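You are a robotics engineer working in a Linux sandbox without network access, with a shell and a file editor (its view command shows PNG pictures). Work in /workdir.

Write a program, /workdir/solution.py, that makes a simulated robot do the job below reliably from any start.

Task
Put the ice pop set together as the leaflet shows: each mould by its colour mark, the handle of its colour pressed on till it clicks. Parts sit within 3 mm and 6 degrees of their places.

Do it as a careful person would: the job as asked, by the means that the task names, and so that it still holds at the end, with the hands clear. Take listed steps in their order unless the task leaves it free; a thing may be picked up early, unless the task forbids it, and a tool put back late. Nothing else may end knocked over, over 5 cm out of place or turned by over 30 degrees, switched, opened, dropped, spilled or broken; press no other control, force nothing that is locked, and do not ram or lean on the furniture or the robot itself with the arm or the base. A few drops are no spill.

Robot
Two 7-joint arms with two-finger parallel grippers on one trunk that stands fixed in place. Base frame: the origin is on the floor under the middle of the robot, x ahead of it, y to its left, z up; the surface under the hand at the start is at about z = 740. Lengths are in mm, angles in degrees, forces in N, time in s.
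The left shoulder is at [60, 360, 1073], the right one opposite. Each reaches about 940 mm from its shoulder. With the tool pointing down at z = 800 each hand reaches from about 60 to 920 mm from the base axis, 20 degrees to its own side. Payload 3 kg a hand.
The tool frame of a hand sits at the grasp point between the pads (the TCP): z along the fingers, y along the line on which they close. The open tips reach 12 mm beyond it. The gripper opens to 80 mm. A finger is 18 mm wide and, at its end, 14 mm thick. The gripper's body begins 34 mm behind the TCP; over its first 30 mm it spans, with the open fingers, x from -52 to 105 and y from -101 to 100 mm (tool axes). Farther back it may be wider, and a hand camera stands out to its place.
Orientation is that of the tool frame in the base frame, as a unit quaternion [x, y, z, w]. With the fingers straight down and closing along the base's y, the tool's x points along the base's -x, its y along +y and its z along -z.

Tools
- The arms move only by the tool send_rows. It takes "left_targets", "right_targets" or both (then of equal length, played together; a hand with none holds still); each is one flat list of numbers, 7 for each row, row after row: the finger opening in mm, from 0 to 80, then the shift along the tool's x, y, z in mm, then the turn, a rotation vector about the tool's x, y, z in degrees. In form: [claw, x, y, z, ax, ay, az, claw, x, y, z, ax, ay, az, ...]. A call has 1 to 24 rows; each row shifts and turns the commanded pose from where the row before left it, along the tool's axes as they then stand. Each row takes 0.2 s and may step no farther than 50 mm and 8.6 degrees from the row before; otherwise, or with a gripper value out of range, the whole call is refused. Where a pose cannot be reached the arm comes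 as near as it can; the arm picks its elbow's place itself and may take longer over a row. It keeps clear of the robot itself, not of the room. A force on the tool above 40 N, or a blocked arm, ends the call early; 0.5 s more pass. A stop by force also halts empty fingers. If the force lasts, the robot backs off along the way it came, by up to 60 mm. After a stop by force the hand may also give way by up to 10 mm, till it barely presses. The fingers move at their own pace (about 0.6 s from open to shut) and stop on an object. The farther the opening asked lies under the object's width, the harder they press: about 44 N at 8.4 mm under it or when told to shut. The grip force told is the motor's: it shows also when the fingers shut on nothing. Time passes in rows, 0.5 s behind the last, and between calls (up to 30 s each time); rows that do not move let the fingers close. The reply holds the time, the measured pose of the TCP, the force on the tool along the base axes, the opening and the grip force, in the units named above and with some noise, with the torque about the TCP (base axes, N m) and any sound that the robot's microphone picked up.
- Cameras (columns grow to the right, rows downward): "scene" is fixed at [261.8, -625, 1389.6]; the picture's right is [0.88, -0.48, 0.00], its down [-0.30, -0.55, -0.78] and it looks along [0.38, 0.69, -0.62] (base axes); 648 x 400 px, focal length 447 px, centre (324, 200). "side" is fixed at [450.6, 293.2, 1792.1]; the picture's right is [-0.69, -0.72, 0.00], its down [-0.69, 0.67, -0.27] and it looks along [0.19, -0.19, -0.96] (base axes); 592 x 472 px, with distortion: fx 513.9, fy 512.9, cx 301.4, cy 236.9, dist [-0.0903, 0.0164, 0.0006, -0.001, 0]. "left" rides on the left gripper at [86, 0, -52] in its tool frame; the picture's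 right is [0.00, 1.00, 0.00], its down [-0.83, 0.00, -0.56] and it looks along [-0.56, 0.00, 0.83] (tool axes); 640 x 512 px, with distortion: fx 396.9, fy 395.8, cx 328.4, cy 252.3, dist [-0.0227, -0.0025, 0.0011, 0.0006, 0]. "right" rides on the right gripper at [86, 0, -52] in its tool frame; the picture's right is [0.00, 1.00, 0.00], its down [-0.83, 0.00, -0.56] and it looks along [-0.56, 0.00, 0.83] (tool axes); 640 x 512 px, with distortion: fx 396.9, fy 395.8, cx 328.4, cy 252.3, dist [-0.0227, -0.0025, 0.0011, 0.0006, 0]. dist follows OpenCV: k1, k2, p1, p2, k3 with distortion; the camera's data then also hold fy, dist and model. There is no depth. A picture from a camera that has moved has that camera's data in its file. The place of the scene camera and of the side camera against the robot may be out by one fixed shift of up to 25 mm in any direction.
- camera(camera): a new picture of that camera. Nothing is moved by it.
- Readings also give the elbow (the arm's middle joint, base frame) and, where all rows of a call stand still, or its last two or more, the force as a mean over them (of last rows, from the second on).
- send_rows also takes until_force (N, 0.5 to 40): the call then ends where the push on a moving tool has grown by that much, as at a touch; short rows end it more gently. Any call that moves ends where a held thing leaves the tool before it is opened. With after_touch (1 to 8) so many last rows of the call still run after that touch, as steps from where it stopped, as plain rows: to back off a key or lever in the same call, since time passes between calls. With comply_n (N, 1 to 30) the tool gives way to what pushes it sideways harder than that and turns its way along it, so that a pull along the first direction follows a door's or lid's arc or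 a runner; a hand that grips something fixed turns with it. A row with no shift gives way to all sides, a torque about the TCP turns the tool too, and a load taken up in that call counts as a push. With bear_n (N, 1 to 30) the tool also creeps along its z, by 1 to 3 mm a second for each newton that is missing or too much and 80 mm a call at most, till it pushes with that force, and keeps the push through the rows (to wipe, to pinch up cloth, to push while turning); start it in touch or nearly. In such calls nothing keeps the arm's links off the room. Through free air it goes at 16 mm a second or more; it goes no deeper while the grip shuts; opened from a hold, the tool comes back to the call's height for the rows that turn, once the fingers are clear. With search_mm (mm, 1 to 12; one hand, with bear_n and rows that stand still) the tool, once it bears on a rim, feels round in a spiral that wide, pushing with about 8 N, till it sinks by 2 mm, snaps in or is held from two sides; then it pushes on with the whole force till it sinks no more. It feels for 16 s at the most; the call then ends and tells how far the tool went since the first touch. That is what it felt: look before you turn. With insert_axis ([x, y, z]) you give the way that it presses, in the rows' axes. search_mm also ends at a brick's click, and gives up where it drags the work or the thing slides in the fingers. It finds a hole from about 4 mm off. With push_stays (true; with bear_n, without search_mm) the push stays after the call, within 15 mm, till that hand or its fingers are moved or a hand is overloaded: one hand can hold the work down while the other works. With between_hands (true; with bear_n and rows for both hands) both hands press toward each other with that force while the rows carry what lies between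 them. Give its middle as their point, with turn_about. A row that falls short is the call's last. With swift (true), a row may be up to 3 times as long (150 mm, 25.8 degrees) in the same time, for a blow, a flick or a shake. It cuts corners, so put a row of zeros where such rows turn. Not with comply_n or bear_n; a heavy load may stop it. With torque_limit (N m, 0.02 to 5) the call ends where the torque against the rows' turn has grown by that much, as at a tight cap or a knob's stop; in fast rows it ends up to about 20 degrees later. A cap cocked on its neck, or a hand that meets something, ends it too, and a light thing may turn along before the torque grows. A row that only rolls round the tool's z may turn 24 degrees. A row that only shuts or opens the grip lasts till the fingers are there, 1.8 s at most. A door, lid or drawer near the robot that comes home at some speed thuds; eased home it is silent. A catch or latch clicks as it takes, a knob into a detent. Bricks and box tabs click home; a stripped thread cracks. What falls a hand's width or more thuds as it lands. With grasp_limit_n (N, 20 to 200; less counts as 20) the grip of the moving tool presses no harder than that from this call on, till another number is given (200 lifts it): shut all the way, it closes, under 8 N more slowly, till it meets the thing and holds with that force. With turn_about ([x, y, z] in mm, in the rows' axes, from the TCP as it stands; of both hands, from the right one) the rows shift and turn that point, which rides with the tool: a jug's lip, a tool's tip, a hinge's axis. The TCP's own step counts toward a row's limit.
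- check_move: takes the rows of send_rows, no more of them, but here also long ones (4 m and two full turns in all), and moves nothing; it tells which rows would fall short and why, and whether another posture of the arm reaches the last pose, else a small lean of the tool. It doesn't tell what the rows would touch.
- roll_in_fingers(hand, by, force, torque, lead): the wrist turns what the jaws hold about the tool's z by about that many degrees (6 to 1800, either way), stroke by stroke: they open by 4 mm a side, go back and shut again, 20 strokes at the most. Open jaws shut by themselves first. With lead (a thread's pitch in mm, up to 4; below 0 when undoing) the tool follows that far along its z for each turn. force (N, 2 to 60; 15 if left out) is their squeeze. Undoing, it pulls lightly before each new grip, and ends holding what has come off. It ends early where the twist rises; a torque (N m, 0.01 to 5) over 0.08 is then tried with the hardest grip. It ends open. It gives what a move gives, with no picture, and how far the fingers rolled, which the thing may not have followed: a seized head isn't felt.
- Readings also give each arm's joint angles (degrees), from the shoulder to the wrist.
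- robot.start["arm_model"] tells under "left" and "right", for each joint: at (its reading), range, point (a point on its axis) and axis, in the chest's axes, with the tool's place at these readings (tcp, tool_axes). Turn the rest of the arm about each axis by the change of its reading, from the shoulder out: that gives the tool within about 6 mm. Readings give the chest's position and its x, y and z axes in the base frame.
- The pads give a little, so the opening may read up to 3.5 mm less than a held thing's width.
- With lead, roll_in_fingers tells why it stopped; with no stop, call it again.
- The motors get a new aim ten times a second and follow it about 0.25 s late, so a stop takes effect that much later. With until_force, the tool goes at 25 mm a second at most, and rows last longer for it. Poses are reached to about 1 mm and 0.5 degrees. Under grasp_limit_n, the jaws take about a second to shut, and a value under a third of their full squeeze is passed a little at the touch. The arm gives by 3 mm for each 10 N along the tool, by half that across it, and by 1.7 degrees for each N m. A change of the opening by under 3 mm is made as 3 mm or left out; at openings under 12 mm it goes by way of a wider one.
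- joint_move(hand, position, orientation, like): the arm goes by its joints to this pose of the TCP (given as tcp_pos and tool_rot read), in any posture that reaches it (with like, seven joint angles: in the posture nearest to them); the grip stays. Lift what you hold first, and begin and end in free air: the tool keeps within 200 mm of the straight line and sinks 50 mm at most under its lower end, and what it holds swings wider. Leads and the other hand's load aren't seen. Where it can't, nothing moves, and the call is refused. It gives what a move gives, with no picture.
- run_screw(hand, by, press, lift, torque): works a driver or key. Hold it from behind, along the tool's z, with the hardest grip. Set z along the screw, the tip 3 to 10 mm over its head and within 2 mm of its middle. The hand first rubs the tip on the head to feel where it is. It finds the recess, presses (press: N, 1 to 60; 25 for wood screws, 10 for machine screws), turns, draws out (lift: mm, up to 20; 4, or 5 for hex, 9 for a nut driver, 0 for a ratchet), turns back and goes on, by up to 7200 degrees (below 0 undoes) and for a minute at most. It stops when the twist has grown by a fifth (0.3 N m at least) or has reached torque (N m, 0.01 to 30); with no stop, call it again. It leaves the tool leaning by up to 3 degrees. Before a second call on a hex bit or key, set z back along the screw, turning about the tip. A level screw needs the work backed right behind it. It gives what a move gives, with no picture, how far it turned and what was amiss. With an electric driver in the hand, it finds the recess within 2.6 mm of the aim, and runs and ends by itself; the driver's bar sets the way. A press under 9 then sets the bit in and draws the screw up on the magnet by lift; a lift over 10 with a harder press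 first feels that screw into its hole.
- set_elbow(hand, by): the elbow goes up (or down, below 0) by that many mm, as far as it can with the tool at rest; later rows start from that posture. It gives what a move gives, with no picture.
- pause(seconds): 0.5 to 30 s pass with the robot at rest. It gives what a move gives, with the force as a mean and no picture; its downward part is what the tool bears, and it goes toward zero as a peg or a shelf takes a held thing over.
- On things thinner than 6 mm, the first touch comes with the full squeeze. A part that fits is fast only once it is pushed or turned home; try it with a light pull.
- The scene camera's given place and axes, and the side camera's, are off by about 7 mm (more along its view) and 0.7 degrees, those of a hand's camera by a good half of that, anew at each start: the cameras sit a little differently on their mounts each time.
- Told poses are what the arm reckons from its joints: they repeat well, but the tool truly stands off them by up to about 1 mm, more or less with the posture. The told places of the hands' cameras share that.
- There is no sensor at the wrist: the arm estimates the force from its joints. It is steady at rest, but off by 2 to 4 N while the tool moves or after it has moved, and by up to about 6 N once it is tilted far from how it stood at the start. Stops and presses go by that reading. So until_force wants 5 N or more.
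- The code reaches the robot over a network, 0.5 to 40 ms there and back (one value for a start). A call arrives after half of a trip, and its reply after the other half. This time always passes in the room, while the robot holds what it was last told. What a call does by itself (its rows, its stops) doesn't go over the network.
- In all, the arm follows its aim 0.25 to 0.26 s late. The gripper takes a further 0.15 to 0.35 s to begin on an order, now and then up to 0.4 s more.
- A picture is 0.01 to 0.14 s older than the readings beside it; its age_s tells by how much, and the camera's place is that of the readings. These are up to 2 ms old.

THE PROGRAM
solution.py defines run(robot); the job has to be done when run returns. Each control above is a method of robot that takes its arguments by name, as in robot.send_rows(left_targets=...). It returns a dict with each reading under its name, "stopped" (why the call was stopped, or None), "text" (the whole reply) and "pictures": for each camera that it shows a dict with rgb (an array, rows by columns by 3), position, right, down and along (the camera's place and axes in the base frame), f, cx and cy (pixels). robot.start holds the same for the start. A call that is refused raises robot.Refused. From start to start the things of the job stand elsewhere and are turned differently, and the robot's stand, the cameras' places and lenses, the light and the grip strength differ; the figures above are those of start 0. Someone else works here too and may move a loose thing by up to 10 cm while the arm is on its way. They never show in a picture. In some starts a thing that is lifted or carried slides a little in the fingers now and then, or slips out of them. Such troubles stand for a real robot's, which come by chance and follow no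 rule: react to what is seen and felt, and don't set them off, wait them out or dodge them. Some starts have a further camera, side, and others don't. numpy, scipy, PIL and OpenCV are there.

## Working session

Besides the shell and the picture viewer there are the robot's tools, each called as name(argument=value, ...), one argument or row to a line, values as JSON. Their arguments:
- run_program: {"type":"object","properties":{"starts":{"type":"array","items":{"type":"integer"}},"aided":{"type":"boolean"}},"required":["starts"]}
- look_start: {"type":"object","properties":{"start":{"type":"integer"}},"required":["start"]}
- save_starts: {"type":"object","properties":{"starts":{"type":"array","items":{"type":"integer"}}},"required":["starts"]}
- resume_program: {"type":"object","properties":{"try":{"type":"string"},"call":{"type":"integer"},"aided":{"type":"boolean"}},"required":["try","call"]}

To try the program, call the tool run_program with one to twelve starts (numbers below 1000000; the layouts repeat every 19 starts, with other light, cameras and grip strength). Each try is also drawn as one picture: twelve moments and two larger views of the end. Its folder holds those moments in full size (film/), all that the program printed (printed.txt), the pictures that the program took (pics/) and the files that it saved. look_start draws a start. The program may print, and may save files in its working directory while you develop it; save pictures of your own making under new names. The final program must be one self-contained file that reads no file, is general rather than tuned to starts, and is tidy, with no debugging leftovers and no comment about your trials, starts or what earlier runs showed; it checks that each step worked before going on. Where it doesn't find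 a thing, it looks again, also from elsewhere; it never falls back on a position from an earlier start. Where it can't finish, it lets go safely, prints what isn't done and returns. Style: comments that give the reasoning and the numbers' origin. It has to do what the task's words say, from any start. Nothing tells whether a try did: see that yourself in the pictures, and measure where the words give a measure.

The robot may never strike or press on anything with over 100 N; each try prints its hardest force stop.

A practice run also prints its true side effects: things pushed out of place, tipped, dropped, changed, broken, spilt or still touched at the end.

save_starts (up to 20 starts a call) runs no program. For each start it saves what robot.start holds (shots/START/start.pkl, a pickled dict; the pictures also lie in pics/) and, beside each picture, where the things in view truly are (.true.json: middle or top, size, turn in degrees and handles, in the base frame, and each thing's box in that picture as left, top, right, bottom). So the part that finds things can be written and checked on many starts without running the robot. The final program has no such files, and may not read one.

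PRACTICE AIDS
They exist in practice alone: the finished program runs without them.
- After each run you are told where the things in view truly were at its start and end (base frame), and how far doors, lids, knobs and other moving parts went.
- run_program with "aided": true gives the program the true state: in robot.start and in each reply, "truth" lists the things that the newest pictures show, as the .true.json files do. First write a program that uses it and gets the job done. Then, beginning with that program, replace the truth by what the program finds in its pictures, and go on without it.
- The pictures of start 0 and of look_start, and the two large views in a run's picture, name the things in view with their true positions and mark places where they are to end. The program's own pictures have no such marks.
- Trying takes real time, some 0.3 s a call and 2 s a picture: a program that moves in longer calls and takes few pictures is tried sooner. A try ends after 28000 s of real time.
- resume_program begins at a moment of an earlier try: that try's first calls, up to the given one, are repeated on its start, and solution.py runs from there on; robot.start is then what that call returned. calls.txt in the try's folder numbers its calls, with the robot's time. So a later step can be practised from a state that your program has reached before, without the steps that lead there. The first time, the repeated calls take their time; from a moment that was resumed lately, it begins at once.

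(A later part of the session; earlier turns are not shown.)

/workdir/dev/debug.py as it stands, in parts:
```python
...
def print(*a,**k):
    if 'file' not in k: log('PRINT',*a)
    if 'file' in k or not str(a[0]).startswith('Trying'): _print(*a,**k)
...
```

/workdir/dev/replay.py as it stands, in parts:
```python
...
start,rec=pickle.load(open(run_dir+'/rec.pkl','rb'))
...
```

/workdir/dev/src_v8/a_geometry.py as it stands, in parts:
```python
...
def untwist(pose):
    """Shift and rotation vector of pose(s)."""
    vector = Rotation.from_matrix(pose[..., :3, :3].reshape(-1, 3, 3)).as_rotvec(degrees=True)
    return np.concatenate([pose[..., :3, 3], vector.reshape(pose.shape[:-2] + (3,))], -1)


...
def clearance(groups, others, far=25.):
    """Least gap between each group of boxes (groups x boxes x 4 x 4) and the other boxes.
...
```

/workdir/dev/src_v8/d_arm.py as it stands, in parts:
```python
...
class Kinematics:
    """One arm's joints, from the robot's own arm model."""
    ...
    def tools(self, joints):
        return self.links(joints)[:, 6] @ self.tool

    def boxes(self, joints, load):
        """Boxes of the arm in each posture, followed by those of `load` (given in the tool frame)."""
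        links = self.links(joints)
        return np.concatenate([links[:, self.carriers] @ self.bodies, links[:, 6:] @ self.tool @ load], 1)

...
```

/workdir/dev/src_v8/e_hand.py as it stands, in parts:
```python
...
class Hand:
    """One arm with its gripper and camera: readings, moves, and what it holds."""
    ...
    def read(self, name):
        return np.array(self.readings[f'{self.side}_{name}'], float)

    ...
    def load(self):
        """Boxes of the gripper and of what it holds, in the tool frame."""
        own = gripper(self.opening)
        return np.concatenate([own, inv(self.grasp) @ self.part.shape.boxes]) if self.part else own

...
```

```bash
cd /workdir && cat src/h_*.py; cat dev/debug.py
```

```text
# ---------------------------------------------------------------------------------------------
# The job
# ---------------------------------------------------------------------------------------------

# From 340 mm a hand camera covers about 500 x 400 mm, so these spots cover the table with overlap.
SWEEP = np.array([[x, y, TABLE + 30] for x in (730, 480) for y in (50, -250, 350, -420, 560)], float)
# A handle clicks on at about 20 N. The harder second push stays under the arm's limit of 40 N.
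PUSHES = (27., 34.)


class Job:
    def __init__(self, robot):
        readings, self.world = dict(robot.start), World()
        self.hands = self.left, self.right = [Hand(robot, readings, self.world, side) for side in ('left', 'right')]
        self.left.other, self.right.other = self.right, self.left

    def holder(self, part):
        return next((hand for hand in self.hands if hand.part is part), None)

    # Looking ---------------------------------------------------------------------------------

    def look_at(self, points, distance, earlier=(), hands=None, roll=False):
        """Take a picture of the points with the hand that does it best, an empty one if it can."""
        plans = [(*plan_look(hand, np.atleast_2d(points), distance, earlier, roll), hand) for hand in hands or self.hands]
        cost, tool, posture, hand = min(plans, key=lambda plan: plan[0] + 3 * bool(plan[3].part))
        if not np.isfinite(cost):
            raise Trouble('no camera gets there')
        hand.other.park()
        if not hand.part:
            hand.jaws(80)
        hand.travel(tool, posture)
        return hand.photo()

    def learn_stand(self, hand):
        """Find the stand with this hand's camera, and from three views of it that camera's mount."""
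        world = self.world
        for spot in SWEEP if world.stand is None else [world.stand[:3, 3] + [0, 0, STAND_HEIGHT], *SWEEP]:
            try:
                views = [self.look_at(spot, 380, hands=[hand])]
            except Trouble:
                continue
            stand, share = world.fit_stand(views, spot_stand(views))
            if share < .5:
                continue
            for distance in (290, 310):
                views.append(self.look_at(moved(stand, MARKS), distance, views, [hand], roll=True))
            sights = [Sight(view, 'any', view.robot) for view in views]
            stand = calibrate(hand.camera, world.fit_stand(views, stand)[0], sights)
            holes = read_marks(stand, sights)
            if holes and world.fit_stand(views, stand)[1] > .7:
                world.stand, world.holes = stand, holes
                return
        raise Trouble('the stand was not found')

    def learn_drainer(self):
        """Find the drainer, and look at it from the front and from its far end, where handles may hide."""
        world, views = self.world, []
        for spot in SWEEP[[1, 3, 6, 8, 1, 0]]:
            views.append(self.look_at(spot, 360, views, [self.right]))
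            drainer, share = world.fit_drainer(views, spot_drainer(world.views, world.stand))
            if share > .4:
                world.drainer = drainer
                for offset in ([-80, 0, 15], [0, -125, 15]):
                    views.append(self.look_at(drainer[:3, 3] + offset, 280, views, [self.right]))
                world.drainer = world.fit_drainer(views, drainer)[0]
                return
        raise Trouble('the drainer was not found')

    def survey(self):
        """Learn the cameras, the fixtures and the parts. The first picture of each camera is of the stand."""
        world = self.world
        self.learn_stand(self.left)
        views = []
        for _ in range(2):
            views.append(self.look_at(SWEEP[2] + [-40, 50, 0], 350, views, [self.left]))
        self.learn_stand(self.right)
        self.learn_drainer()
        world.leaflet = spot_leaflet(world.views, world.fixtures())
        for part in world.parts:
            part.near = SWEEP[2 if part.shape is MOULD else 1]
            clue = world.locate(part)
            part.near = part.near if clue is None else clue
        for part in world.parts:
            if part.pose is None:
                self.find(part)
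        world.lay_tray()
        world.unseen = []

    def find(self, part, thorough=True):
        """Look for a part: where it was last, then wherever a picture hints at it, then all over the table."""
        world, views = self.world, []
        clue = world.locate(part)
        start = part.near if clue is None else clue
        start = np.r_[start[:2], min(start[2], TABLE + 60)]
        spots = [start] * 3 + thorough * 2 * list(SWEEP[np.argsort(norm(SWEEP - start, axis=1))])
        clues = []
        while spots and (part.pose is None or part.doubted):
            spot = spots.pop(0)
            if part.pose is not None and norm(spot - part.pose[:3, 3]) < 30:
                points = moved(part.pose, part.shape.points[:30])
            else:
                points = spot
            try:
                views.append(self.look_at(points, 300 if len(views) < 3 else 340, views[-3:]))
            except Trouble:
                continue
            clue = world.locate(part)
            if clue is not None and all(norm(clue - other) > 30 for other in clues):
                clues.append(clue)
                spots[:0] = [clue] * 2
        if part.doubted:
            part.pose, part.doubted, part.done = None, False, False

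    def look_again(self):
        """Clear up every doubt before an arm goes near anything."""
        for part in self.world.parts:
            if part.doubted:
                self.find(part, thorough=False)

    def measure_grasp(self, hand, views, slack):
        """Find how the held part sits between the pads. Returns whether it was seen clearly."""
        part, tool = hand.part, hand.pose
        sights = [self.world.sight(view, part, slack) for view in views]
        # The pads keep it centred and square; it can slide along them and swing about their line.
        guesses = [tool @ twist([x, 0, z, 0, swing, 0]) @ inv(hand.grasp) for x, z, swing in (
            (0, 0, 0), (0, 6, 0), (6, 0, 0), (-6, 0, 0), (0, -6, 0), (0, 0, 15), (0, 0, -15), (0, 0, 35), (0, 0, -35))]
        pose, score = best_fit(part.shape, guesses, sights, reach=18, spread=(6, 1.5, 6, 4, 12, 4), pivot=tool)
        if score < FAIR_FIT:
            found = best_fit(part.shape, coarse_poses(part.shape, hand.part_pose[:3, 3], sights), sights, reach=15)
            pose, score = max((pose, score), found, key=lambda fit: fit[1])
        if score > FAIR_FIT:
            hand.grasp = inv(pose) @ tool
            for view in views:
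                view.loads = [(part, pose)]
        return score > FAIR_FIT

    def check_grasp(self, hand):
        """One view tells the swing badly, so it changes the grasp only if the part is not as expected."""
        view = hand.photo()
        sight = self.world.sight(view, hand.part, slack=1.5)
        if best_fit(hand.part.shape, [hand.part_pose], [sight], reach=14, spread=[.3] * 6)[1] < FAIR_FIT:
            self.measure_grasp(hand, [view], slack=.5)

    # Handling --------------------------------------------------------------------------------

    def grip(self, hand, tool, width):
        """Go in from the standoff and shut the jaws; back out again unless they meet the expected width."""
        start, opening = hand.aim, hand.order
        if hand.creep(tool):
            hand.jaws(0)
            # The pads give by up to 3.5 mm, and a part gripped askew reads a little wider.
            if max(1.2, width - 4.5) < hand.opening < width + 5:
                return True
            hand.jaws(opening)
        hand.line(start)
        return False

    def pick(self, part):
        world = self.world
        plan = plan_pick(self.hands, part)
        if plan is None:
            raise Trouble(f'no hand finds a way to take the {part}')
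        hand = plan.hand
        part.failures.append(('pick', hand, plan.grasp))
        hand.other.park()
        hand.jaws(plan.opening)
        hand.travel(part.pose @ plan.grasp @ shift(z=-STANDOFF), plan.posture)
        view = hand.photo()
        pose, score = best_fit(part.shape, [part.pose], [world.sight(view, part, slack=.5)], reach=14, spread=(2, 2, 1.5, 2, 2, 2),
                               pivot=shift(*part.pose[:3, 3]))
        if score < FAIR_FIT or change(pose, part.pose) > 8:
            world.doubt(part)
        if any(other.doubted for other in world.parts):
            if not part.doubted:
                part.failures.pop()
            raise Trouble(f'things are not where they were near the {part}')
        part.pose = pose
        # The closer look may have moved the grasp toward the table: stay back by as much as it takes.
        tools = pose @ plan.grasp @ twist(np.outer(-np.arange(4.), [0, 0, 1, 0, 0, 0]))
        room = swept(tools, gripper(plan.width, plan.opening), pick_obstacles(hand, part), BACKWARDS)
        if room.max() < -.5:
            raise Trouble(f'there is too little room round the {part}')
        back = np.minimum(room, 2).argmax()
        gripped = self.grip(hand, tools[back], plan.width)
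        world.forget(part, pose[:3, 3])
        if not gripped:
            part.pose, part.doubted = pose, True
            raise Trouble(f'the {hand.side} hand missed the {part}')
        hand.part, hand.grasp, part.clicked = part, plan.square @ shift(z=-back), False
        tool = hand.aim
        for way in plan.way_out:
            hand.line(way @ tool, step=10)
        part.failures.pop()
        self.check_grasp(hand)

    def hand_over(self, giver, meeting):
        taker, part, take = giver.other, giver.part, meeting.take
        part.failures.append(('take', taker, take.pose))
        taker.park()
        giver.travel(meeting.pose @ giver.grasp, meeting.holding)
        taker.jaws(take.width + PLAY)
        taker.travel(meeting.pose @ take.pose @ shift(z=-STANDOFF), meeting.coming)
        giver.check_hold()
        views = [giver.photo(), taker.photo()]
        # The taker's own view says best where the part is for its fingers.
        views[1].firmness = np.eye(3) * 10
        if not self.measure_grasp(giver, views, slack=1.5):
            raise Trouble(f'the {part} is not seen clearly in the {giver.side} hand')
        pose = giver.part_pose
        room = swept((pose @ take.pose)[None], gripper(take.width, take.width + PLAY), giver.pose @ gripper(giver.opening), BACKWARDS)
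        if room[0] < 1 or change(pose, meeting.pose) > 25:
            raise Trouble(f'the {part} has slid in the {giver.side} hand')
        taker.line(pose @ take.pose @ shift(z=-40))
        if not self.grip(taker, pose @ take.pose, take.width):
            raise Trouble(f'the {taker.side} hand missed the {part}')
        taker.part, taker.grasp, giver.part = part, take.pose, None
        giver.jaws(giver.opening + PLAY)
        giver.line(giver.aim @ shift(z=-STANDOFF))
        taker.check_hold()
        part.failures.pop()
        self.check_grasp(taker)

    def press(self, hand, tool):
        """Push the handle down on its mould until it is heard to click; the push is taken off after."""
        hand.snapped = False
        # At 8 mm above its seat the plug is about to enter the mould.
        for push in PUSHES if hand.creep(shift(z=8) @ tool) else ():
            if not hand.snapped:
                # The arm gives about 0.55 mm for each N. Short rows keep the stop from coming late.
                hand.line(shift(z=-22) @ tool, step=1.3, until_force=push)
                hand.line(hand.pose)
        return hand.snapped

    def line_up(self, hand, release):
        """Over the stand, measure stand and held part in the same pictures, so that the errors of
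        the arms drop out. Returns the hands that look on."""
        world, onlookers = self.world, [hand]
        watch = plan_watch(hand, world.stand @ release @ hand.grasp)
        if watch:
            hand.other.jaws(80)
            hand.other.travel(*watch)
            hand.check_hold()
            onlookers.append(hand.other)
        views = [onlooker.photo() for onlooker in onlookers]
        stand, share = world.fit_stand(views, world.stand, anchor=True)
        if share < .5 or any(part.doubted for part in world.parts):
            raise Trouble('things are not where they were at the stand')
        world.set_stand(stand)
        if watch and not self.measure_grasp(hand, views, slack=1.5):
            raise Trouble(f'the {hand.part} is not seen clearly in the {hand.side} hand')
        return onlookers

    def place(self, hand, release, posture):
        world, part = self.world, hand.part
        shape = part.shape
        part.failures.append(('place', hand, hand.grasp))
        hand.other.park()
        above = shift(z=shape.hover - (release[2, 3] - STAND_HEIGHT - shape.seat))
        hand.travel(above @ world.stand @ release @ hand.grasp, posture)
        planned = hand.part_pose
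        onlookers = self.line_up(hand, release)
        tool = world.stand @ release @ hand.grasp
        room = swept(tool[None], gripper(hand.opening, hand.opening + RELEASE), world.boxes(), UPWARDS)[0]
        if room < .5 or change(planned, hand.part_pose) > 15:
            part.failures.pop()
            raise Trouble(f'the {part} has slid in the {hand.side} hand')
        hover = above @ tool
        hand.line(hover)
        if shape is MOULD:
            # From 40 mm above its seat it is through the stand's top, and a touch does not matter.
            placed = hand.creep(tool) or hand.part_pose[2, 3] - world.seat(part)[2, 3] < 40
        else:
            placed = part.clicked = self.press(hand, tool)
        if not placed:
            hand.line(hover)
            raise Trouble(f'the {part} did not go home')
        hand.part = None
        world.forget(part, world.seat(part)[:3, 3])
        part.pose = world.seat(part)
        hand.jaws(hand.opening + RELEASE)
        hand.line(hover)
        hand.jaws(80)
        sights = [world.sight(onlooker.photo(), part) for onlooker in onlookers]
        pose, score = best_fit(shape, [part.pose], sights, spread=(2, 2, 6, 3, 3, 3))
        if score > FAIR_FIT:
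            world.rest(part, pose)
        if not part.done:
            world.doubt(part)
            raise Trouble(f'the {part} is not seen in its place')

    def put_down(self, hand):
        """Lay the held part on a free place of the table."""
        tool, posture = plan_put_down(hand)
        hand.other.park()
        hand.travel(shift(z=80) @ tool, posture)
        hand.creep(tool)
        self.world.forget(hand.part, hand.part_pose[:3, 3])
        hand.part = None
        hand.jaws(hand.opening + PLAY)
        hand.line(shift(z=80) @ tool)

    # The whole -------------------------------------------------------------------------------

    def step(self, part):
        """Do the next thing that brings the part nearer to its place."""
        self.look_again()
        hand = self.holder(part)
        if hand:
            (cost,), (release,), (posture,) = plan_placing(hand, part, hand.grasp[None], np.array([hand.opening]))
            meeting = plan_hand_over(hand, cost) if cost > 1.5 else None
            if meeting:
                self.hand_over(hand, meeting)
            elif np.isfinite(cost):
                self.place(hand, release, posture)
            else:
                self.put_down(hand)
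        elif part.pose is None:
            self.find(part)
            if part.pose is None:
                raise Trouble(f'the {part} was not found')
        elif not part.done:
            self.pick(part)

    def attempt(self, action, *arguments):
        try:
            action(*arguments)
        except Trouble as trouble:
            print(f'Trying anew: {trouble}.')

    def install(self, part):
        # Without trouble a part takes up to four steps; the rest leaves room for several slips.
        for _ in range(24):
            if part.done and not part.doubted:
                return
            self.attempt(self.step, part)
        for _ in range(3):
            if self.holder(part):
                self.attempt(self.put_down, self.holder(part))

    def review(self):
        """Look at the stand from two sides; what is not seen in its place is sought again."""
        views = []
        for _ in range(2):
            views.append(self.look_at(self.world.stand[:3, 3] + [0, 0, 100], 330, views))
        self.look_again()

    def work(self):
        world = self.world
        self.survey()
        for _ in range(3):
            for part in world.parts:
                mould = world.parts[COLOURS.index(part.colour)]
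                if part is mould or mould.done:
                    self.install(part)
            self.attempt(self.review)
            if all(part.done for part in world.parts):
                return


def run(robot):
    job = Job(robot)
    try:
        job.work()
    except Trouble as trouble:
        print(f'Stopped: {trouble}.')
    for hand in job.hands + job.hands:
        job.attempt(hand.park)
    missing = [str(part) for part in job.world.parts if not part.done]
    print('Not in place: ' + ', '.join(missing) + '.' if missing else 'All moulds are in and all handles clicked on.')


# ======================= development only =======================
import pickle,time,traceback
np.set_printoptions(suppress=True,precision=1,linewidth=220)
LOG=open('log.txt','w');REC=[];STATE={'clock':0,'n':0,'truth':{},'t0':time.time()}
def log(*a): print('[%4d %6.1f %4.0f]'%(STATE['n'],STATE['clock'],time.time()-STATE['t0']),*a,file=LOG,flush=True)
def _desc(g,w=0): return 'w%.0f p%s lean%.0f'%(w,g[:3,3].round(0),np.degrees(np.arccos(np.clip(-g[2,2],-1,1))))
def _err(part,pose):
    t=STATE['truth'].get(f'{part.colour} ice pop {part.shape.name}')
    if t is None or pose is None: return ''
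    return 'TRUE-err %s tilt %.0f/%d'%(pose[:3,3]-t['centre'],np.degrees(np.arccos(np.clip(pose[2,2],-1,1))),t['tilt'])
class _Spy:
    def __init__(s,r): s.r=r;s.start=r.start;s.Refused=r.Refused;s.note(r.start)
    def note(s,o):
        for t in o.get('truth') or []:
            STATE.setdefault('first',{}).setdefault(t['name'],t)
            old=STATE['truth'].get(t['name']);STATE['truth'][t['name']]=t
            if old and 'pop mould' not in t['name'] and 'pop handle' not in t['name'] and norm(np.subtract(old['centre'],t['centre']))>1.5: log('TRUE-moved',t['name'],old['centre'],t['centre'],old['yaw'],t['yaw'])
    def __getattr__(s,n):
        def f(**a):
            STATE['n']+=1
            try: o=getattr(s.r,n)(**a)
            except s.r.Refused as e: REC.append((n,str(e)));log('REFUSED',n,e);raise
            STATE['clock']=o.get('clock',STATE['clock']);s.note(o)
            REC.append((n,{k:({c:{x:y for x,y in p.items() if x!='rgb'} for c,p in v.items()} if k=='pictures' else v) for k,v in o.items()}))
            heard=[l for l in o['text'].splitlines() if 'heard' in l]
            if o['stopped'] or heard: log('   ..',n,[k for k in a if 'targets' in k] or a.get('hand'),'stopped:',(o['stopped'] or '')[:75],heard,o.get('left_contact_force'),o.get('right_contact_force'))
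            return o
        return f
def _wrap(cls,name,before=None,after=None):
    f=getattr(cls,name) if cls else globals()[name]
    def g(*a,**k):
        if before: before(*a,**k)
        r=f(*a,**k)
        if after: after(r,*a,**k)
        return r
    setattr(cls,name,g) if cls else globals().__setitem__(name,g)
_print=print
def print(*a,**k):
    if 'file' not in k: log('PRINT',*a)
    if 'file' in k or not str(a[0]).startswith('Trying'): _print(*a,**k)
_wrap(None,'best_fit',after=lambda r,sh,g,s,**k: (STATE.__setitem__('fit',r),log('      fit',sh.name,'views',len(s),'score %.2f'%r[1],'moved %.1f'%change(r[0],g[0]) if r[0] is not None else '')))
_wrap(World,'rest',after=lambda r,w,p,T: log('   rest',p,T[:3,3],'done' if p.done else '',_err(p,T),'off seat %s'%untwist(inv(w.seat(p))@T) if norm(w.seat(p)[:3,3]-T[:3,3])<30 else ''))
_wrap(World,'doubt',after=lambda r,w,p: log('   DOUBT',p,_err(p,p.pose)))
_wrap(World,'fit_stand',after=lambda r,w,v,s,**k: log('      stand share %.2f'%r[1],untwist(inv(s)@r[0]),'TRUE-err %s'%(r[0][:2,3]-STATE['truth']['ice pop stand']['centre'][:2]) if 'ice pop stand' in STATE['truth'] else ''))
_wrap(World,'fit_drainer',after=lambda r,w,v,s: log('      drainer share %.2f'%r[1],r[0][:2,3]))
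_wrap(None,'calibrate',after=lambda r,c,*a: log('   camera error',c.error.round(2).tolist()))
_wrap(None,'plan_pick',after=lambda r,h,p: r and log('PICK',p,r.hand.side,_desc(r.square,r.width),'skew %.0f'%apart(r.square,r.grasp)[1],'cost %.1f'%r.cost,'out',r.way_out[0][:3,3]))
_wrap(Job,'hand_over',before=lambda j,g,m: log('HANDOVER',g.part,'to',g.other.side,_desc(m.take.pose,m.take.width),'at',m.pose[:3,3]))
_wrap(Job,'place',before=lambda j,h,r,q: log('PLACE',h.part,h.side,_desc(h.grasp,h.opening),'gap %.0f'%(r[2,3]-70-h.part.shape.seat)))
_wrap(Job,'put_down',before=lambda j,h: log('PUTDOWN',h.part))
_wrap(Job,'find',before=lambda j,p,**k: log('FIND',p,p.near))
_wrap(Job,'grip',after=lambda r,j,h,t,w: log('   grip',r,'opening %.1f of %.0f'%(h.opening,w),'force',h.read('finger_force'),'at',untwist(inv(t)@h.pose),'F',h.read('contact_force')))
_wrap(Job,'press',after=lambda r,j,h,t: log('   press',r,untwist(inv(t)@h.pose)))
_wrap(Job,'measure_grasp',before=lambda j,h,*a,**k: STATE.__setitem__('g',h.grasp),after=lambda r,j,h,*a,**k: log('   grasp',r,h.side,'change',untwist(inv(h.grasp)@STATE['g']),_err(h.part,h.part_pose)))
_wrap(None,'plan_watch',after=lambda r,h,l: log('   watch',None if r is None else ((r[0]@HAND_CAMERA)[:3,3],(r[0]@HAND_CAMERA)[:3,2].round(2).tolist(),'along jaws %.2f'%((r[0]@HAND_CAMERA)[:3,2]@h.pose[:3,1]))))
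_wrap(Job,'check_grasp',after=lambda r,j,h: log('   held',h.side,_err(h.part,h.part_pose)))
_wrap(Hand,'photo',after=lambda r,h: log('      photo',h.side))
_wrap(Hand,'travel',after=lambda r,h,T,q: (np.abs(h.joints-q).max()>8 or apart(h.pose,T)[0]>2) and log('      travel off',h.side,h.joints-q,untwist(inv(T)@h.pose)))
_run=run
def run(robot):
    try: _run(_Spy(robot))
    except Exception: log(traceback.format_exc());_print(traceback.format_exc()[-600:])
    finally:
        log('END');pickle.dump(({k:v for k,v in robot.start.items() if k!='pictures'},REC),open('rec.pkl','wb'))
SNAP=[]
def _snap(view,h):
    import inspect
    w=h.world
    SNAP.append(dict(n=STATE['n'],side=h.side,error=h.camera.error.copy(),gains=h.camera.gains,robot=view.robot,tool=h.pose,opening=h.opening,
        why=[f.function for f in inspect.stack() if f.function in('pick','place','hand_over','find','survey','put_down','review')],
        loads=[(str(p),T) for p,T in view.loads],parts=[(str(p),p.pose,p.done) for p in w.parts],held=str(h.part),
        stand=w.stand,drainer=w.drainer,leaflet=w.leaflet,holes=w.holes,tray=w.tray,truth=dict(STATE['truth']),
        pic=REC[-1][1]['pictures'][h.side]))
_wrap(Hand,'photo',after=_snap)
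_run2=run
def run(robot):
    try: _run2(robot)
    finally: pickle.dump(SNAP,open('snap.pkl','wb'))
```

```bash
cd /workdir && ls runs dev && cat dev/replay.py dev/env.py dev/sum.sh dev/s2.py && cat runs/008_start108/log.txt && grep -n -B12 -A12 "no free way" runs/008_start109/log.txt | head -90
```

```text
dev:
base.py
calls.py
collect.py
crop.py
debug.py
env.py
geofit.py
load.py
mont.py
old7.py
ortho.py
replay.py
s1.py
s2.py
s3.py
s4.py
s5.py
s6.py
src_v7
src_v8
sum.sh
t1.py
t2.py
t3.py
t4.py
t5.py
t6.py
t7.py
tk.py

runs:
002_start0
003_start0
004_start19
004_start38
005_start1
006_start12
006_start15
006_start17
006_start18
006_start2
006_start4
006_start6
006_start7
006_start8
006_start9
007_start0
007_start1
007_start7
008_start100
008_start101
008_start102
008_start103
008_start104
008_start105
008_start106
008_start107
008_start108
008_start109
import sys,pickle,os,cv2,json
run_dir=os.path.abspath(sys.argv[1]);code=open(sys.argv[2]).read()
start,rec=pickle.load(open(run_dir+'/rec.pkl','rb'))
os.makedirs('/tmp/replay'+os.path.basename(run_dir),exist_ok=True);os.chdir('/tmp/replay'+os.path.basename(run_dir))
import glob
PICS=sorted([f for f in glob.glob(run_dir+'/pics/*.png') if not os.path.basename(f).startswith('000')],key=lambda f:int(os.path.basename(f).split('_')[0]))
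class Refused(Exception): pass
class R:
    def __init__(s): s.start=start;s.Refused=Refused;s.k=0
    def __getattr__(s,n):
        def f(**a):
            name,o=rec[s.k];s.k+=1
            assert name==n,(s.k,name,n)
            if isinstance(o,str): raise Refused(o)
            o=dict(o)
            if n=='camera':
                c=a['camera'];o['pictures']={c:dict(o['pictures'][c],rgb=cv2.imread(PICS.pop(0))[...,::-1].copy())}
            return o
        return f
g={};exec(compile(code,'sol','exec'),g);g['run'](R())
os.system(f'cp snap.pkl {run_dir}/')
import pickle,time,glob,json,sys
exec(''.join(open(f).read() for f in sorted(glob.glob('src/[a-z]_*.py'))))
np.set_printoptions(suppress=True,precision=1,linewidth=180)
def load_survey(f):
    d=pickle.load(open(f,'rb'));cams={s:Camera() for s in('left','right')};V=[]
    for v in d['views']:
        p=dict(v['pic']);p['rgb']=cv2.imdecode(p['rgb'],1);s=v['cam'];rd=v['read']
        tool=frame(Rotation.from_quat(rd[s+'_tool_rot']).as_matrix().T,rd[s+'_tcp_pos'])
        w=View(p,cams[s],tool@gripper(rd[s+"_gripper_width"])[:6]);w.tag=v['tag'];w.side=s;w.tool=tool;V.append(w)
    return V,cams,{k.replace('ice pop ',''):t for k,t in d['truth'].items()},d['start']
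def overlay(view,items,s=1):
    im=cv2.resize(view.rgb[...,::-1],None,fx=s,fy=s,interpolation=cv2.INTER_CUBIC)
    for pcs,T in items:
        for p in pcs:
            if moved(inv(view.pose)@T,p)[:,2].min()<20: continue
            uv=(view.project(moved(T,p))+.5)*s-.5
            cv2.polylines(im,[cv2.convexHull((uv.clip(-3000,3000)*8).astype(np.int32))],True,(255,255,255),1,cv2.LINE_AA,3)
    return im
def bx(B): return [moved(b,CUBE) for b in B]
def grid(ims,cols):
    ims=list(ims)
    while len(ims)%cols: ims.append(np.zeros_like(ims[0]))
    return np.vstack([np.hstack(ims[k:k+cols]) for k in range(0,len(ims),cols)])
def yawof(T): return np.degrees(np.arctan2(T[1,0],T[0,0]))
import os
class Snap:
    def __init__(s,run):
        s.d=pickle.load(open(f'runs/{run}/snap.pkl','rb'))
        s.pics=sorted([f for f in glob.glob(f'runs/{run}/pics/*.png') if not os.path.basename(f).startswith('000')],key=lambda f:int(os.path.basename(f).split('_')[0]))
        s.by={e['n']:k for k,e in enumerate(s.d)}
        s.err={e['side']:e['error'] for e in s.d}
    def get(s,n):
        k=s.by[n];e=s.d[k];w=World();w.unseen=[]
        for a in('stand','drainer','leaflet','holes','tray'): setattr(w,a,e[a])
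        P={str(p):p for p in w.parts}
        for name,T,done in e['parts']: P[name].pose,P[name].done=T,done
        c=Camera();c.error=s.err[e['side']];c.gains=e['gains']
        v=View(dict(e['pic'],rgb=cv2.imread(s.pics[k])[...,::-1].copy()),c,e['robot'],[(P[a],T) for a,T in e['loads']]);v.number=0
        v.tool=e['tool'];v.e=e;v.truth={k.replace('ice pop ',''):t for k,t in e['truth'].items()}
        return w,v,P
def show(w,v,extra=(),s=1,crop=None):
    im=overlay(v,[(p.shape.pieces,T) for p,T in w.places(v)]*(not extra)+list(extra),s)
    cv2.putText(im,str(v.e['n']),(5,20),0,.7,(0,255,255),2)
    return im
#!/bin/sh
# sum.sh RUNPREFIX : troubles of each try
for d in runs/$1*; do echo "== $d $(tail -1 $d/log.txt | cut -c1-18) handovers $(grep -c HANDOVER $d/log.txt) finds $(grep -c FIND $d/log.txt)"; grep -E 'PRINT|PUTDOWN|REFUSED|TRUE-moved|Traceback|Error|travel off' $d/log.txt | sed -e 's/PRINT Trying anew: //' | awk '{sub(/ +[0-9.]+ +[0-9]+\]/,"]"); print}' | cut -c1-130 | head -${2:-14}; done
exec(open('dev/env.py').read())
for run in sys.argv[1:]:
    print(run)
    start,rec=pickle.load(open(f'runs/{run}/rec.pkl','rb'));S=Snap(run)
    last={};inhand={}
    for e in S.d:
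        o=rec[e['n']-1][1];held=[a for a,T in e['loads']]
        for t in o.get('truth') or []:
            name=t['name'].replace('ice pop ','');c=np.array(t['centre'])
            if name==e['held']:
                loc=moved(inv(e['tool']),c[None])[0];key=(name,e['side'])
                if key in inhand and e['n']-inhand[key][1]<16 and norm(loc-inhand[key][0])>1.5: print('  slide',e['n'],name,e['side'],loc-inhand[key][0],e['why'][:1],'since',inhand[key][1])
                inhand[key]=(loc,e['n'])
            if name in held: last.pop(name,None);continue
            if name in last and norm(c-last[name][0])>2: print('  moved',last[name][1],e['n'],name,c-last[name][0],t['yaw']-last[name][2])
            last[name]=(c,e['n'],t['yaw'])
[   6    7.0    6]       photo left
[   6    7.0   12]       stand share 0.61 [-0.6 -0.3 -0.2  0.   0.  -0.5] TRUE-err [2.2 2.5]
[  10   13.5   18]       photo left
[  15   20.3   25]       photo left
[  15   20.3   25]       stand share 0.36 [-2.   3.3 -0.2 -0.  -0.  -0.2] TRUE-err [ 2.8 -1.3]
[  15   20.3   25]    camera error [-0.04, -2.35, -7.8, -0.03, 0.38, -0.05]
[  15   20.3   26]       stand share 0.95 [-0.1  0.1 -0.  -0.  -0.  -0. ] TRUE-err [-0.9  0.6]
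[  18   23.7   29]       photo left
[  22   27.8   34]       photo left
[  28   36.6   43]       photo right
[  28   36.6   48]       stand share 0.85 [ 0.4  0.2  0.2 -0.   0.  -0.3] TRUE-err [-1.5  7.5]
[  28   36.6   49] PRINT Stopped: the right arm has no free way.
[  31   44.6   54] PRINT Not in place: yellow mould, orange mould, red mould, purple mould, blue mould, green mould, yellow handle, orange handle, red handle, purple handle, blue handle, green handle.
[  31   44.6   54] END
139-[ 214  329.9  445] PLACE green mould left w45 p[ 0. 14. 38.] lean75 gap 14
140-[ 219  335.8  455]    watch (array([ 787.2, -119.1, 1078.2]), [-0.7, 0.41, -0.58], 'along jaws -0.79')
141-[ 225  345.0  466]       photo left
142-[ 226  345.0  467]       photo right
143-[ 226  345.0  468]       stand share 0.93 [ 0.3  0.   0.  -0.   0.  -0.2] TRUE-err [-0.6  0.6]
144-[ 226  345.0  471]       fit mould views 2 score 0.80 moved 4.4
145-[ 226  345.0  471]    grasp True left change [-0.5 -1.2 -0.7  1.5 -0.5  1.5] TRUE-err [-2.1  0.6 -0.5] tilt 2/0
146-[ 232  356.2  483]       photo left
147-[ 233  356.2  484]       photo right
148-[ 233  356.2  484]       fit mould views 2 score 0.96 moved 1.6
149-[ 233  356.2  484]    rest green mould [571.1   6.1 792.3] done TRUE-err [ 0.1  0.1 -0.7] tilt 0/0 off seat [-1.1 -0.1 -0.5 -0.3  0.1 -0.4]
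150-[ 233  356.2  509] PICK yellow handle right w8 p[ 0.  0. 37.] lean0 skew 0 cost 0.7 out [ 0.   0.6 55. ]
151:[ 233  356.2  509] PRINT Trying anew: the left arm has no free way.
152-[ 233  356.2  515] PICK yellow handle right w8 p[ 0.  0. 37.] lean15 skew 0 cost 1.0 out [ 0.   0.6 55. ]
153:[ 233  356.2  515] PRINT Trying anew: the left arm has no free way.
154-[ 233  356.2  521] PICK yellow handle left w8 p[ 0.  0. 37.] lean30 skew 0 cost 1.3 out [ 0.   0.6 55. ]
155-[ 244  396.0  545]       photo left
156-[ 244  396.0  545]       fit handle views 1 score 0.92 moved 1.4
157-[ 246  399.9  548]    grip True opening 8.5 of 8 force 40.0 at [ 0.7  0.2  0.9 -0.1  0.1 -0.1] F [ 0.1 -0.7  0.8]
158-[ 249  403.9  553]       photo left
159-[ 249  403.9  553]    held left TRUE-err [0.4 1.  0.4] tilt 0/0
160-[ 249  403.9  553] PLACE yellow handle left w8 p[ 0.  0. 37.] lean30 gap 0
161-[ 252  408.2  559]    watch (array([ 745.5, -217.2, 1016.9]), [-0.04, 0.93, -0.36], 'along jaws 0.88')
162-[ 256  413.6  566]       photo left
163-[ 257  413.6  567]       photo right
164-[ 257  413.6  568]       stand share 0.94 [-0.3  0.2 -0.1 -0.   0.1 -0.1] TRUE-err [-0.4  0.4]
165-[ 257  413.6  568]       fit handle views 2 score 0.90 moved 2.0
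```

```bash
cd /workdir && ls dev/src_v8 && cat dev/src_v8/[a-z]_*.py dev/debug.py > /tmp/v8.py && cat >> /tmp/v8.py <<'EOF'
_route=Hand.route
def route(self,goal):
    r=_route(self,goal)
    if r is None:
        o=self.other
        pickle.dump(dict(side=self.side,start=self.joints,goal=goal,load=self.load(),world=self.world.boxes(),ojoints=o.joints,oload=o.load(),rstart={k:v for k,v in self.robot.start.items() if k!='pictures'}),open('/workdir/my/route_%d.pkl'%STATE['n'],'wb'))
        if STATE['n']>200: raise SystemExit
    return r
Hand.route=route
EOF
export OMP_NUM_THREADS=1; cp runs/008_start109/snap.pkl /tmp/snap109.pkl; (time python dev/replay.py runs/008_start108 /tmp/v8.py) 2>&1 | tail -5; (time python dev/replay.py runs/008_start109 /tmp/v8.py) 2>&1 | tail -5; cp /tmp/snap109.pkl runs/008_start109/snap.pkl; ls my/route*; nproc; free -g
```

```text
a_geometry.py
b_shapes.py
c_vision.py
d_arm.py
e_hand.py
f_world.py
g_plan.py
h_job.py
Not in place: yellow mould, orange mould, red mould, purple mould, blue mould, green mould, yellow handle, orange handle, red handle, purple handle, blue handle, green handle.

real	0m8.192s
user	0m7.971s
sys	0m0.162s

real	1m29.383s
user	1m25.451s
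sys	0m3.450s
my/route_233.pkl
my/route_28.pkl
1
               total        used        free      shared  buff/cache   available
Mem:               3           0           3           0           0           3
Swap:              0           0           0
```

```bash
cd /workdir && cat > dev/t8.py <<'EOF'
exec(open('dev/env.py').read())
for n in (28,233):
    d=pickle.load(open(f'my/route_{n}.pkl','rb'))
    arm=Kinematics(d['rstart'],d['side']);oarm=Kinematics(d['rstart'],'left' if d['side']=='right' else 'right')
    print(n,d['side'],'start',d['start'],'goal',d['goal'],'other',d['ojoints'])
    print(' tools',untwist(arm.tools(np.array([d['start'],d['goal']]))),untwist(oarm.tools(d['ojoints'][None])))
    ob=oarm.boxes(d['ojoints'][None],d['oload'])[0]
    P=np.linspace(d['start'],d['goal'],25)
    print(' world',clearance(arm.boxes(P,d['load']),d['world'],50))
    print(' other',clearance(arm.boxes(P,d['load']),ob,50))
    print(arm.low,arm.high)
EOF
python dev/t8.py
```

```text
28 right start [18.2 34.9  8.9 70.7 29.7 67.9 95.3] goal [ 63.2  40.   -4.6  87.7 -65.7  66.7 -39.5] other [ -3.7 -26.2  -4.8 146.9  -2.4  59.4  -6.6]
 tools [[ 709.8   35.4 1096.8  -97.3 -116.1  -29.7]
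 [ 546.1  178.9  951.   142.1  -57.6   88.8]] [[ 449.9  420.1 1060.2    0.3 -179.9    0.1]]
 world [50.  50.  50.  50.  50.  50.  50.  50.  50.  50.  50.  50.  50.  50.  50.  50.  50.  50.  47.9 46.7 47.  48.7 50.  50.  50. ]
 other [50.  50.  50.  50.  50.  50.  50.  50.  50.  50.  50.  50.  50.  50.  50.  50.  39.  30.3 22.3 18.  12.6  2.2 -2.9  7.2 21.2]
[-164.  -99. -164.    6. -164.  -33. -209.] [164.  99. 164. 174. 164. 179. 119.]
233 left start [ 58.8  49.9  -8.3  76.9 -51.3 104.5 -43.8] goal [ -3.7 -26.3  -4.8 147.   -2.5  59.2  -6.7] other [  14.7   40.9    8.7   59.6    9.8   92.1 -128.6]
 tools [[ 567.    -6.   941.1  -93.8  -70.6  -74.2]
 [ 450.   420.  1060.    -0.  -180.     0. ]] [[ 701.5  -69.9 1058.3 -166.5   44.9   29. ]]
 world [50. 50. 50. 50. 50. 50. 50. 50. 50. 50. 50. 50. 50. 50. 50. 50. 50. 50. 50. 50. 50. 50. 50. 50. 50.]
 other [37.  17.4  9.4  9.8  6.2  4.2  0.7  6.5 26.  34.9 45.8 50.  50.  50.  50.  50.  50.  50.  50.  50.  50.  50.  50.  50.  50. ]
[-164.  -99. -164.    6. -164.  -33. -209.] [164.  99. 164. 174. 164. 179. 119.]
```

```bash
cd /workdir && grep -h -A6 "PICK.*skew [1-9]" runs/008*/log.txt | grep -E "PICK|grip" | cut -c1-150; echo; grep -n -B14 -A8 "things are not where" runs/008_start107/log.txt | cut -c1-190
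```

```text
[  51   68.8  173] PICK yellow mould left w46 p[ 0. 14. 38.] lean75 skew 8 cost 1.3 out [ 0.  0. 55.]
[  60  107.6  194]    grip True opening 46.2 of 46 force 32.9 at [-0.1 -0.2  0.1  0.2  0.   0. ] F [-0.2 -1.7 -0.4]
[ 304  485.9  651] PICK orange handle right w10 p[27.  4.  8.] lean90 skew 8 cost 3.2 out [ 0.  0. 55.]
[ 312  499.9  662]    grip True opening 9.1 of 10 force 33.1 at [ 0.2  0.2  0.4 -0.1 -0.2  0. ] F [-0.8  0.4  1.3]
[ 399  629.2  855] PICK red handle right w12 p[ -0.  -5. -43.] lean120 skew 8 cost 2.7 out [14.9 -6.7 52.5]
[ 410  648.4  871]    grip True opening 10.9 of 12 force 33.4 at [-0.1  0.8 -0.  -0.2  0.  -0.1] F [-1.7  1.9  0.1]
[ 509  816.6 1085] PICK green handle left w12 p[  0.   6. -14.] lean90 skew 16 cost 3.4 out [ 0.  0. 55.]
[ 520  838.2 1101]    grip True opening 10.9 of 12 force 32.9 at [ 0.5 -0.3 -0.4  0.1  0.1 -0.1] F [-2.  -1.4  0.7]
[ 248  411.4  577] PICK orange handle right w12 p[  0.   5. -43.] lean120 skew 8 cost 2.2 out [ 0.  0. 55.]
[ 257  426.2  586]    grip True opening 10.8 of 12 force 38.1 at [ 0.  -0.4 -0.5  0.3  0.  -0.1] F [ 0.7 -1.6  1.3]
[ 307  504.5  693] PICK red handle right w12 p[  0.   5. -43.] lean120 skew 24 cost 3.7 out [ 0.  0. 55.]
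[ 319  523.4  707]    grip False opening 33.8 of 12 force 0.1 at [ -0.7  -0.4 -56.9  -0.7   0.5   0.7] F [ 2.2 -1.2  2.2]
[ 329  534.6  722] PICK red handle right w12 p[  0.   2. -46.] lean165 skew 24 cost 3.7 out [ 12.5 -21.7   5. ]
[ 338  550.2  734]    grip True opening 15.8 of 12 force 38.3 at [-0.3  2.8 -1.1 -1.2 -0.2 -0.2] F [4.5 0.1 9.9]
[ 313  526.7  718] PICK purple handle left w12 p[  0.   5. -43.] lean120 skew 16 cost 2.7 out [-21.   -8.5  50.1]
[ 324  544.5  731]    grip True opening 11.2 of 12 force 40.1 at [-0.  -0.2  0.5 -0.1 -0.  -0.2] F [ 0.8 -1.6  3.4]
[ 253  414.4  595] PICK orange handle right w12 p[  0.   5. -43.] lean120 skew 32 cost 3.5 out [ 0.  0. 55.]
[ 265  434.2  608]    grip False opening 37.0 of 12 force 0.1 at [  2.   -0.2 -55.5  -0.1  -0.2  -0.1] F [ 1.1 -0.5 -1. ]
[ 273  443.3  623] PICK orange handle right w3 p[  6.   0. -42.] lean105 skew 8 cost 2.7 out [-10.  -17.9  51. ]
[ 280  456.1  632]    grip True opening 2.6 of 3 force 30.9 at [-0.2 -0.8  0.2  0.1  0.1 -0.3] F [ 1.6 -2.5  0.5]
[ 418  679.0  905] PICK green handle left w10 p[-23.   6.   8.] lean90 skew 8 cost 4.4 out [-10.5  -5.4  53.7]
[ 428  696.1  916]    grip True opening 9.4 of 10 force 28.6 at [ 0.  -0.5  0.2  0.1 -0.1  0.2] F [-0.6 -0.4  0.8]
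[ 460  748.7  964] PICK green handle left w10 p[23.  6.  8.] lean90 skew 8 cost 4.7 out [-12.5  21.7   5. ]
[ 470  767.4  976]    grip True opening 9.4 of 10 force 33.2 at [-0.3 -0.1  0.6  0.2  0.1  0.1] F [ 0.2 -0.2  1.2]
[ 108  168.4  268] PICK red mould left w46 p[ 0. 14. 38.] lean75 skew 8 cost 1.2 out [ 0.  0. 55.]
[ 118  187.0  281]    grip True opening 45.2 of 46 force 40.2 at [-0.5 -0.3 -0.8 -0.1  0.1 -0.1] F [ 0.9 -1.4 -0.5]
[ 267  432.7  595] PICK orange handle right w12 p[  0.   6. -14.] lean90 skew 16 cost 3.4 out [-21.7  12.5   5. ]
[ 277  449.8  609]    grip True opening 10.9 of 12 force 39.7 at [-0.3  0.7 -0.1  0.  -0.  -0.2] F [1.5 0.7 2. ]

303-[ 487  792.7 1016] HANDOVER green handle to left w8 p[ 0.  0. 37.] lean0 at [ 530. -130.  860.]
304-[ 501  817.0 1047]       photo right
305-[ 502  817.0 1048]       photo left
306-[ 502  817.0 1049]       fit handle views 2 score 0.86 moved 1.2
307-[ 502  817.0 1049]    grasp True right change [-0.1 -0.1 -0.5  0.2  0.8  0.5] TRUE-err [0.2 2.1 1.6] tilt 58/58
308-[ 505  822.5 1054]    grip True opening 8.5 of 8 force 32.8 at [ 0.1  0.3 -0.4  0.1 -0.1  0.2] F [ 2.3 -0.4  3. ]
309-[ 508  825.3 1058]       photo left
310-[ 508  825.3 1058]    held left TRUE-err [0.  3.2 1.9] tilt 58/58
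311-[ 508  825.3 1058] PLACE green handle left w8 p[ 0.  0. 37.] lean0 gap 0
312-[ 516  837.8 1074]    watch (array([ 699.1, -144.8, 1017.3]), [-0.04, 0.93, -0.36], 'along jaws 0.80')
313-[ 521  845.8 1081]       photo left
314-[ 522  845.8 1082]    DOUBT yellow mould TRUE-err [ 3.  10.2  4.8] tilt 49/0
315-[ 522  845.8 1082]       photo right
316-[ 522  845.8 1083]       stand share 0.93 [ 0.6 -0.3  0.2 -0.1 -0.2 -0.1] TRUE-err [-0.6 -0. ]
317:[ 522  845.8 1083] PRINT Trying anew: things are not where they were at the stand.
318-[ 522  845.8 1083] FIND yellow mould [527.  119.2 797.8]
319-[ 527  853.2 1092]       photo right
320-[ 527  853.2 1092]       fit mould views 2 score 0.04 moved 0.0
321-[ 532  862.7 1104]       photo right
322-[ 532  862.7 1104]       fit mould views 3 score 0.09 moved 0.0
323-[ 536  869.3 1114]       photo right
324-[ 536  869.3 1115]       fit mould views 4 score 0.15 moved 1.2
325-[ 536  869.3 1117]       fit mould views 4 score 0.96 moved 13.1
```

```bash
cd /workdir && dev/sum.sh 008; OMP_NUM_THREADS=1 python dev/s2.py $(ls runs | grep 008) 2>&1 | grep -v slide | head -60
```

```text
== runs/008_start100 [ 636 1011.3 1397] handovers 17 finds 0
[ 279] the orange handle is not seen clearly in the right hand.
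[ 289] the orange handle is not seen clearly in the right hand.
[ 300] the orange handle is not seen clearly in the right hand.
[ 312] the orange handle is not seen clearly in the right hand.
[ 325] the orange handle is not seen clearly in the right hand.
[ 336] the orange handle is not seen clearly in the right hand.
[ 348] the orange handle is not seen clearly in the right hand.
[ 408] the red handle is not seen clearly in the right hand.
[ 471] the purple handle is not seen clearly in the left hand.
[ 498] the purple handle is not seen clearly in the right hand.
[ 509] the purple handle is not seen clearly in the right hand.
[ 520] the purple handle is not seen clearly in the right hand.
[ 636] PRINT All moulds are in and all handles clicked on.
== runs/008_start101 [ 504  826.7 1106] handovers 6 finds 0
[ 381] the purple handle is not seen clearly in the right hand.
[ 391] the purple handle is not seen clearly in the right hand.
[ 504] PRINT All moulds are in and all handles clicked on.
== runs/008_start102 [ 576  922.0 1209] handovers 6 finds 2
[ 156] the purple mould slipped out of the left hand.
[ 297] the orange handle slipped out of the right hand.
[ 325] the orange handle has slid in the right hand.
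[ 339] the orange handle is not seen clearly in the right hand.
[ 576] PRINT All moulds are in and all handles clicked on.
== runs/008_start103 [ 508  834.7 1089] handovers 4 finds 2
[ 268] the orange handle is not seen clearly in the right hand.
[ 317] TRUE-moved handle drainer [703.0, -183.0, 773.0] [700.0, -175.0, 773.0] -92.0 -92.0
[ 319] the right hand missed the red handle.
[ 508] PRINT All moulds are in and all handles clicked on.
== runs/008_start104 [ 473  782.4 1016] handovers 3 finds 0
[ 325] TRUE-moved handle drainer [694.0, -230.0, 773.0] [693.0, -232.0, 773.0] -92.0 -92.0
[ 336] the purple handle is not seen clearly in the left hand.
[ 473] PRINT All moulds are in and all handles clicked on.
== runs/008_start105 [ 540  873.6 1155] handovers 5 finds 1
[ 265] the right hand missed the orange handle.
[ 540] PRINT All moulds are in and all handles clicked on.
== runs/008_start106 [ 547  878.8 1163] handovers 8 finds 0
[ 443] the green handle is not seen clearly in the left hand.
[ 455] the green handle is not seen clearly in the left hand.
[ 466] the green handle is not seen clearly in the left hand.
[ 496] the green handle is not seen clearly in the right hand.
[ 547] PRINT All moulds are in and all handles clicked on.
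== runs/008_start107 [ 568  920.2 1176] handovers 6 finds 3
[ 340] the purple handle is not seen clearly in the right hand.
[ 363] the purple handle slipped out of the left hand.
[ 399]       travel off left [ 0.2  0.4 -1.6 -1.1 -9.   0.   7.8] [-0.3  0.2 -0.3 -0.2 -0.   0. ]
[ 522] things are not where they were at the stand.
[ 568] PRINT All moulds are in and all handles clicked on.
== runs/008_start108 [  31   44.6   54] handovers 0 finds 0
[  28] PRINT Stopped: the right arm has no free way.
[  31] PRINT Not in place: yellow mould, orange mould, red mould, purple mould, blue mould, green mould, yellow handle, orange han
== runs/008_start109 [ 502  808.5 1049] handovers 3 finds 1
[ 233] the left arm has no free way.
[ 233] the left arm has no free way.
[ 293] the left hand missed the orange handle.
[ 375] the purple handle slipped out of the right hand.
[ 502] PRINT All moulds are in and all handles clicked on.
008_start100
008_start101
008_start102
  moved 152 160 purple mould [-1. -2.  0.] 0.0
  moved 293 301 orange handle [-16.   0.  -3.] 7.0
008_start103
  moved 315 323 red handle [18. 17. 10.] -256.0
  moved 315 323 green handle [-2.  7.  0.] 0.0
  moved 315 323 blue handle [-3.  7.  0.] 0.0
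  moved 315 323 purple handle [-2.  7.  0.] 0.0
  moved 315 323 handle drainer [-3.  8.  0.] 0.0
008_start104
  moved 322 327 handle drainer [-1. -2.  0.] 0.0
008_start105
  moved 261 269 orange handle [-24.  11.  12.] -69.0
  moved 309 318 orange mould [1. 2. 0.] 0.0
008_start106
008_start107
  moved 275 284 orange mould [ 1. -2.  0.] 1.0
008_start108
008_start109
```

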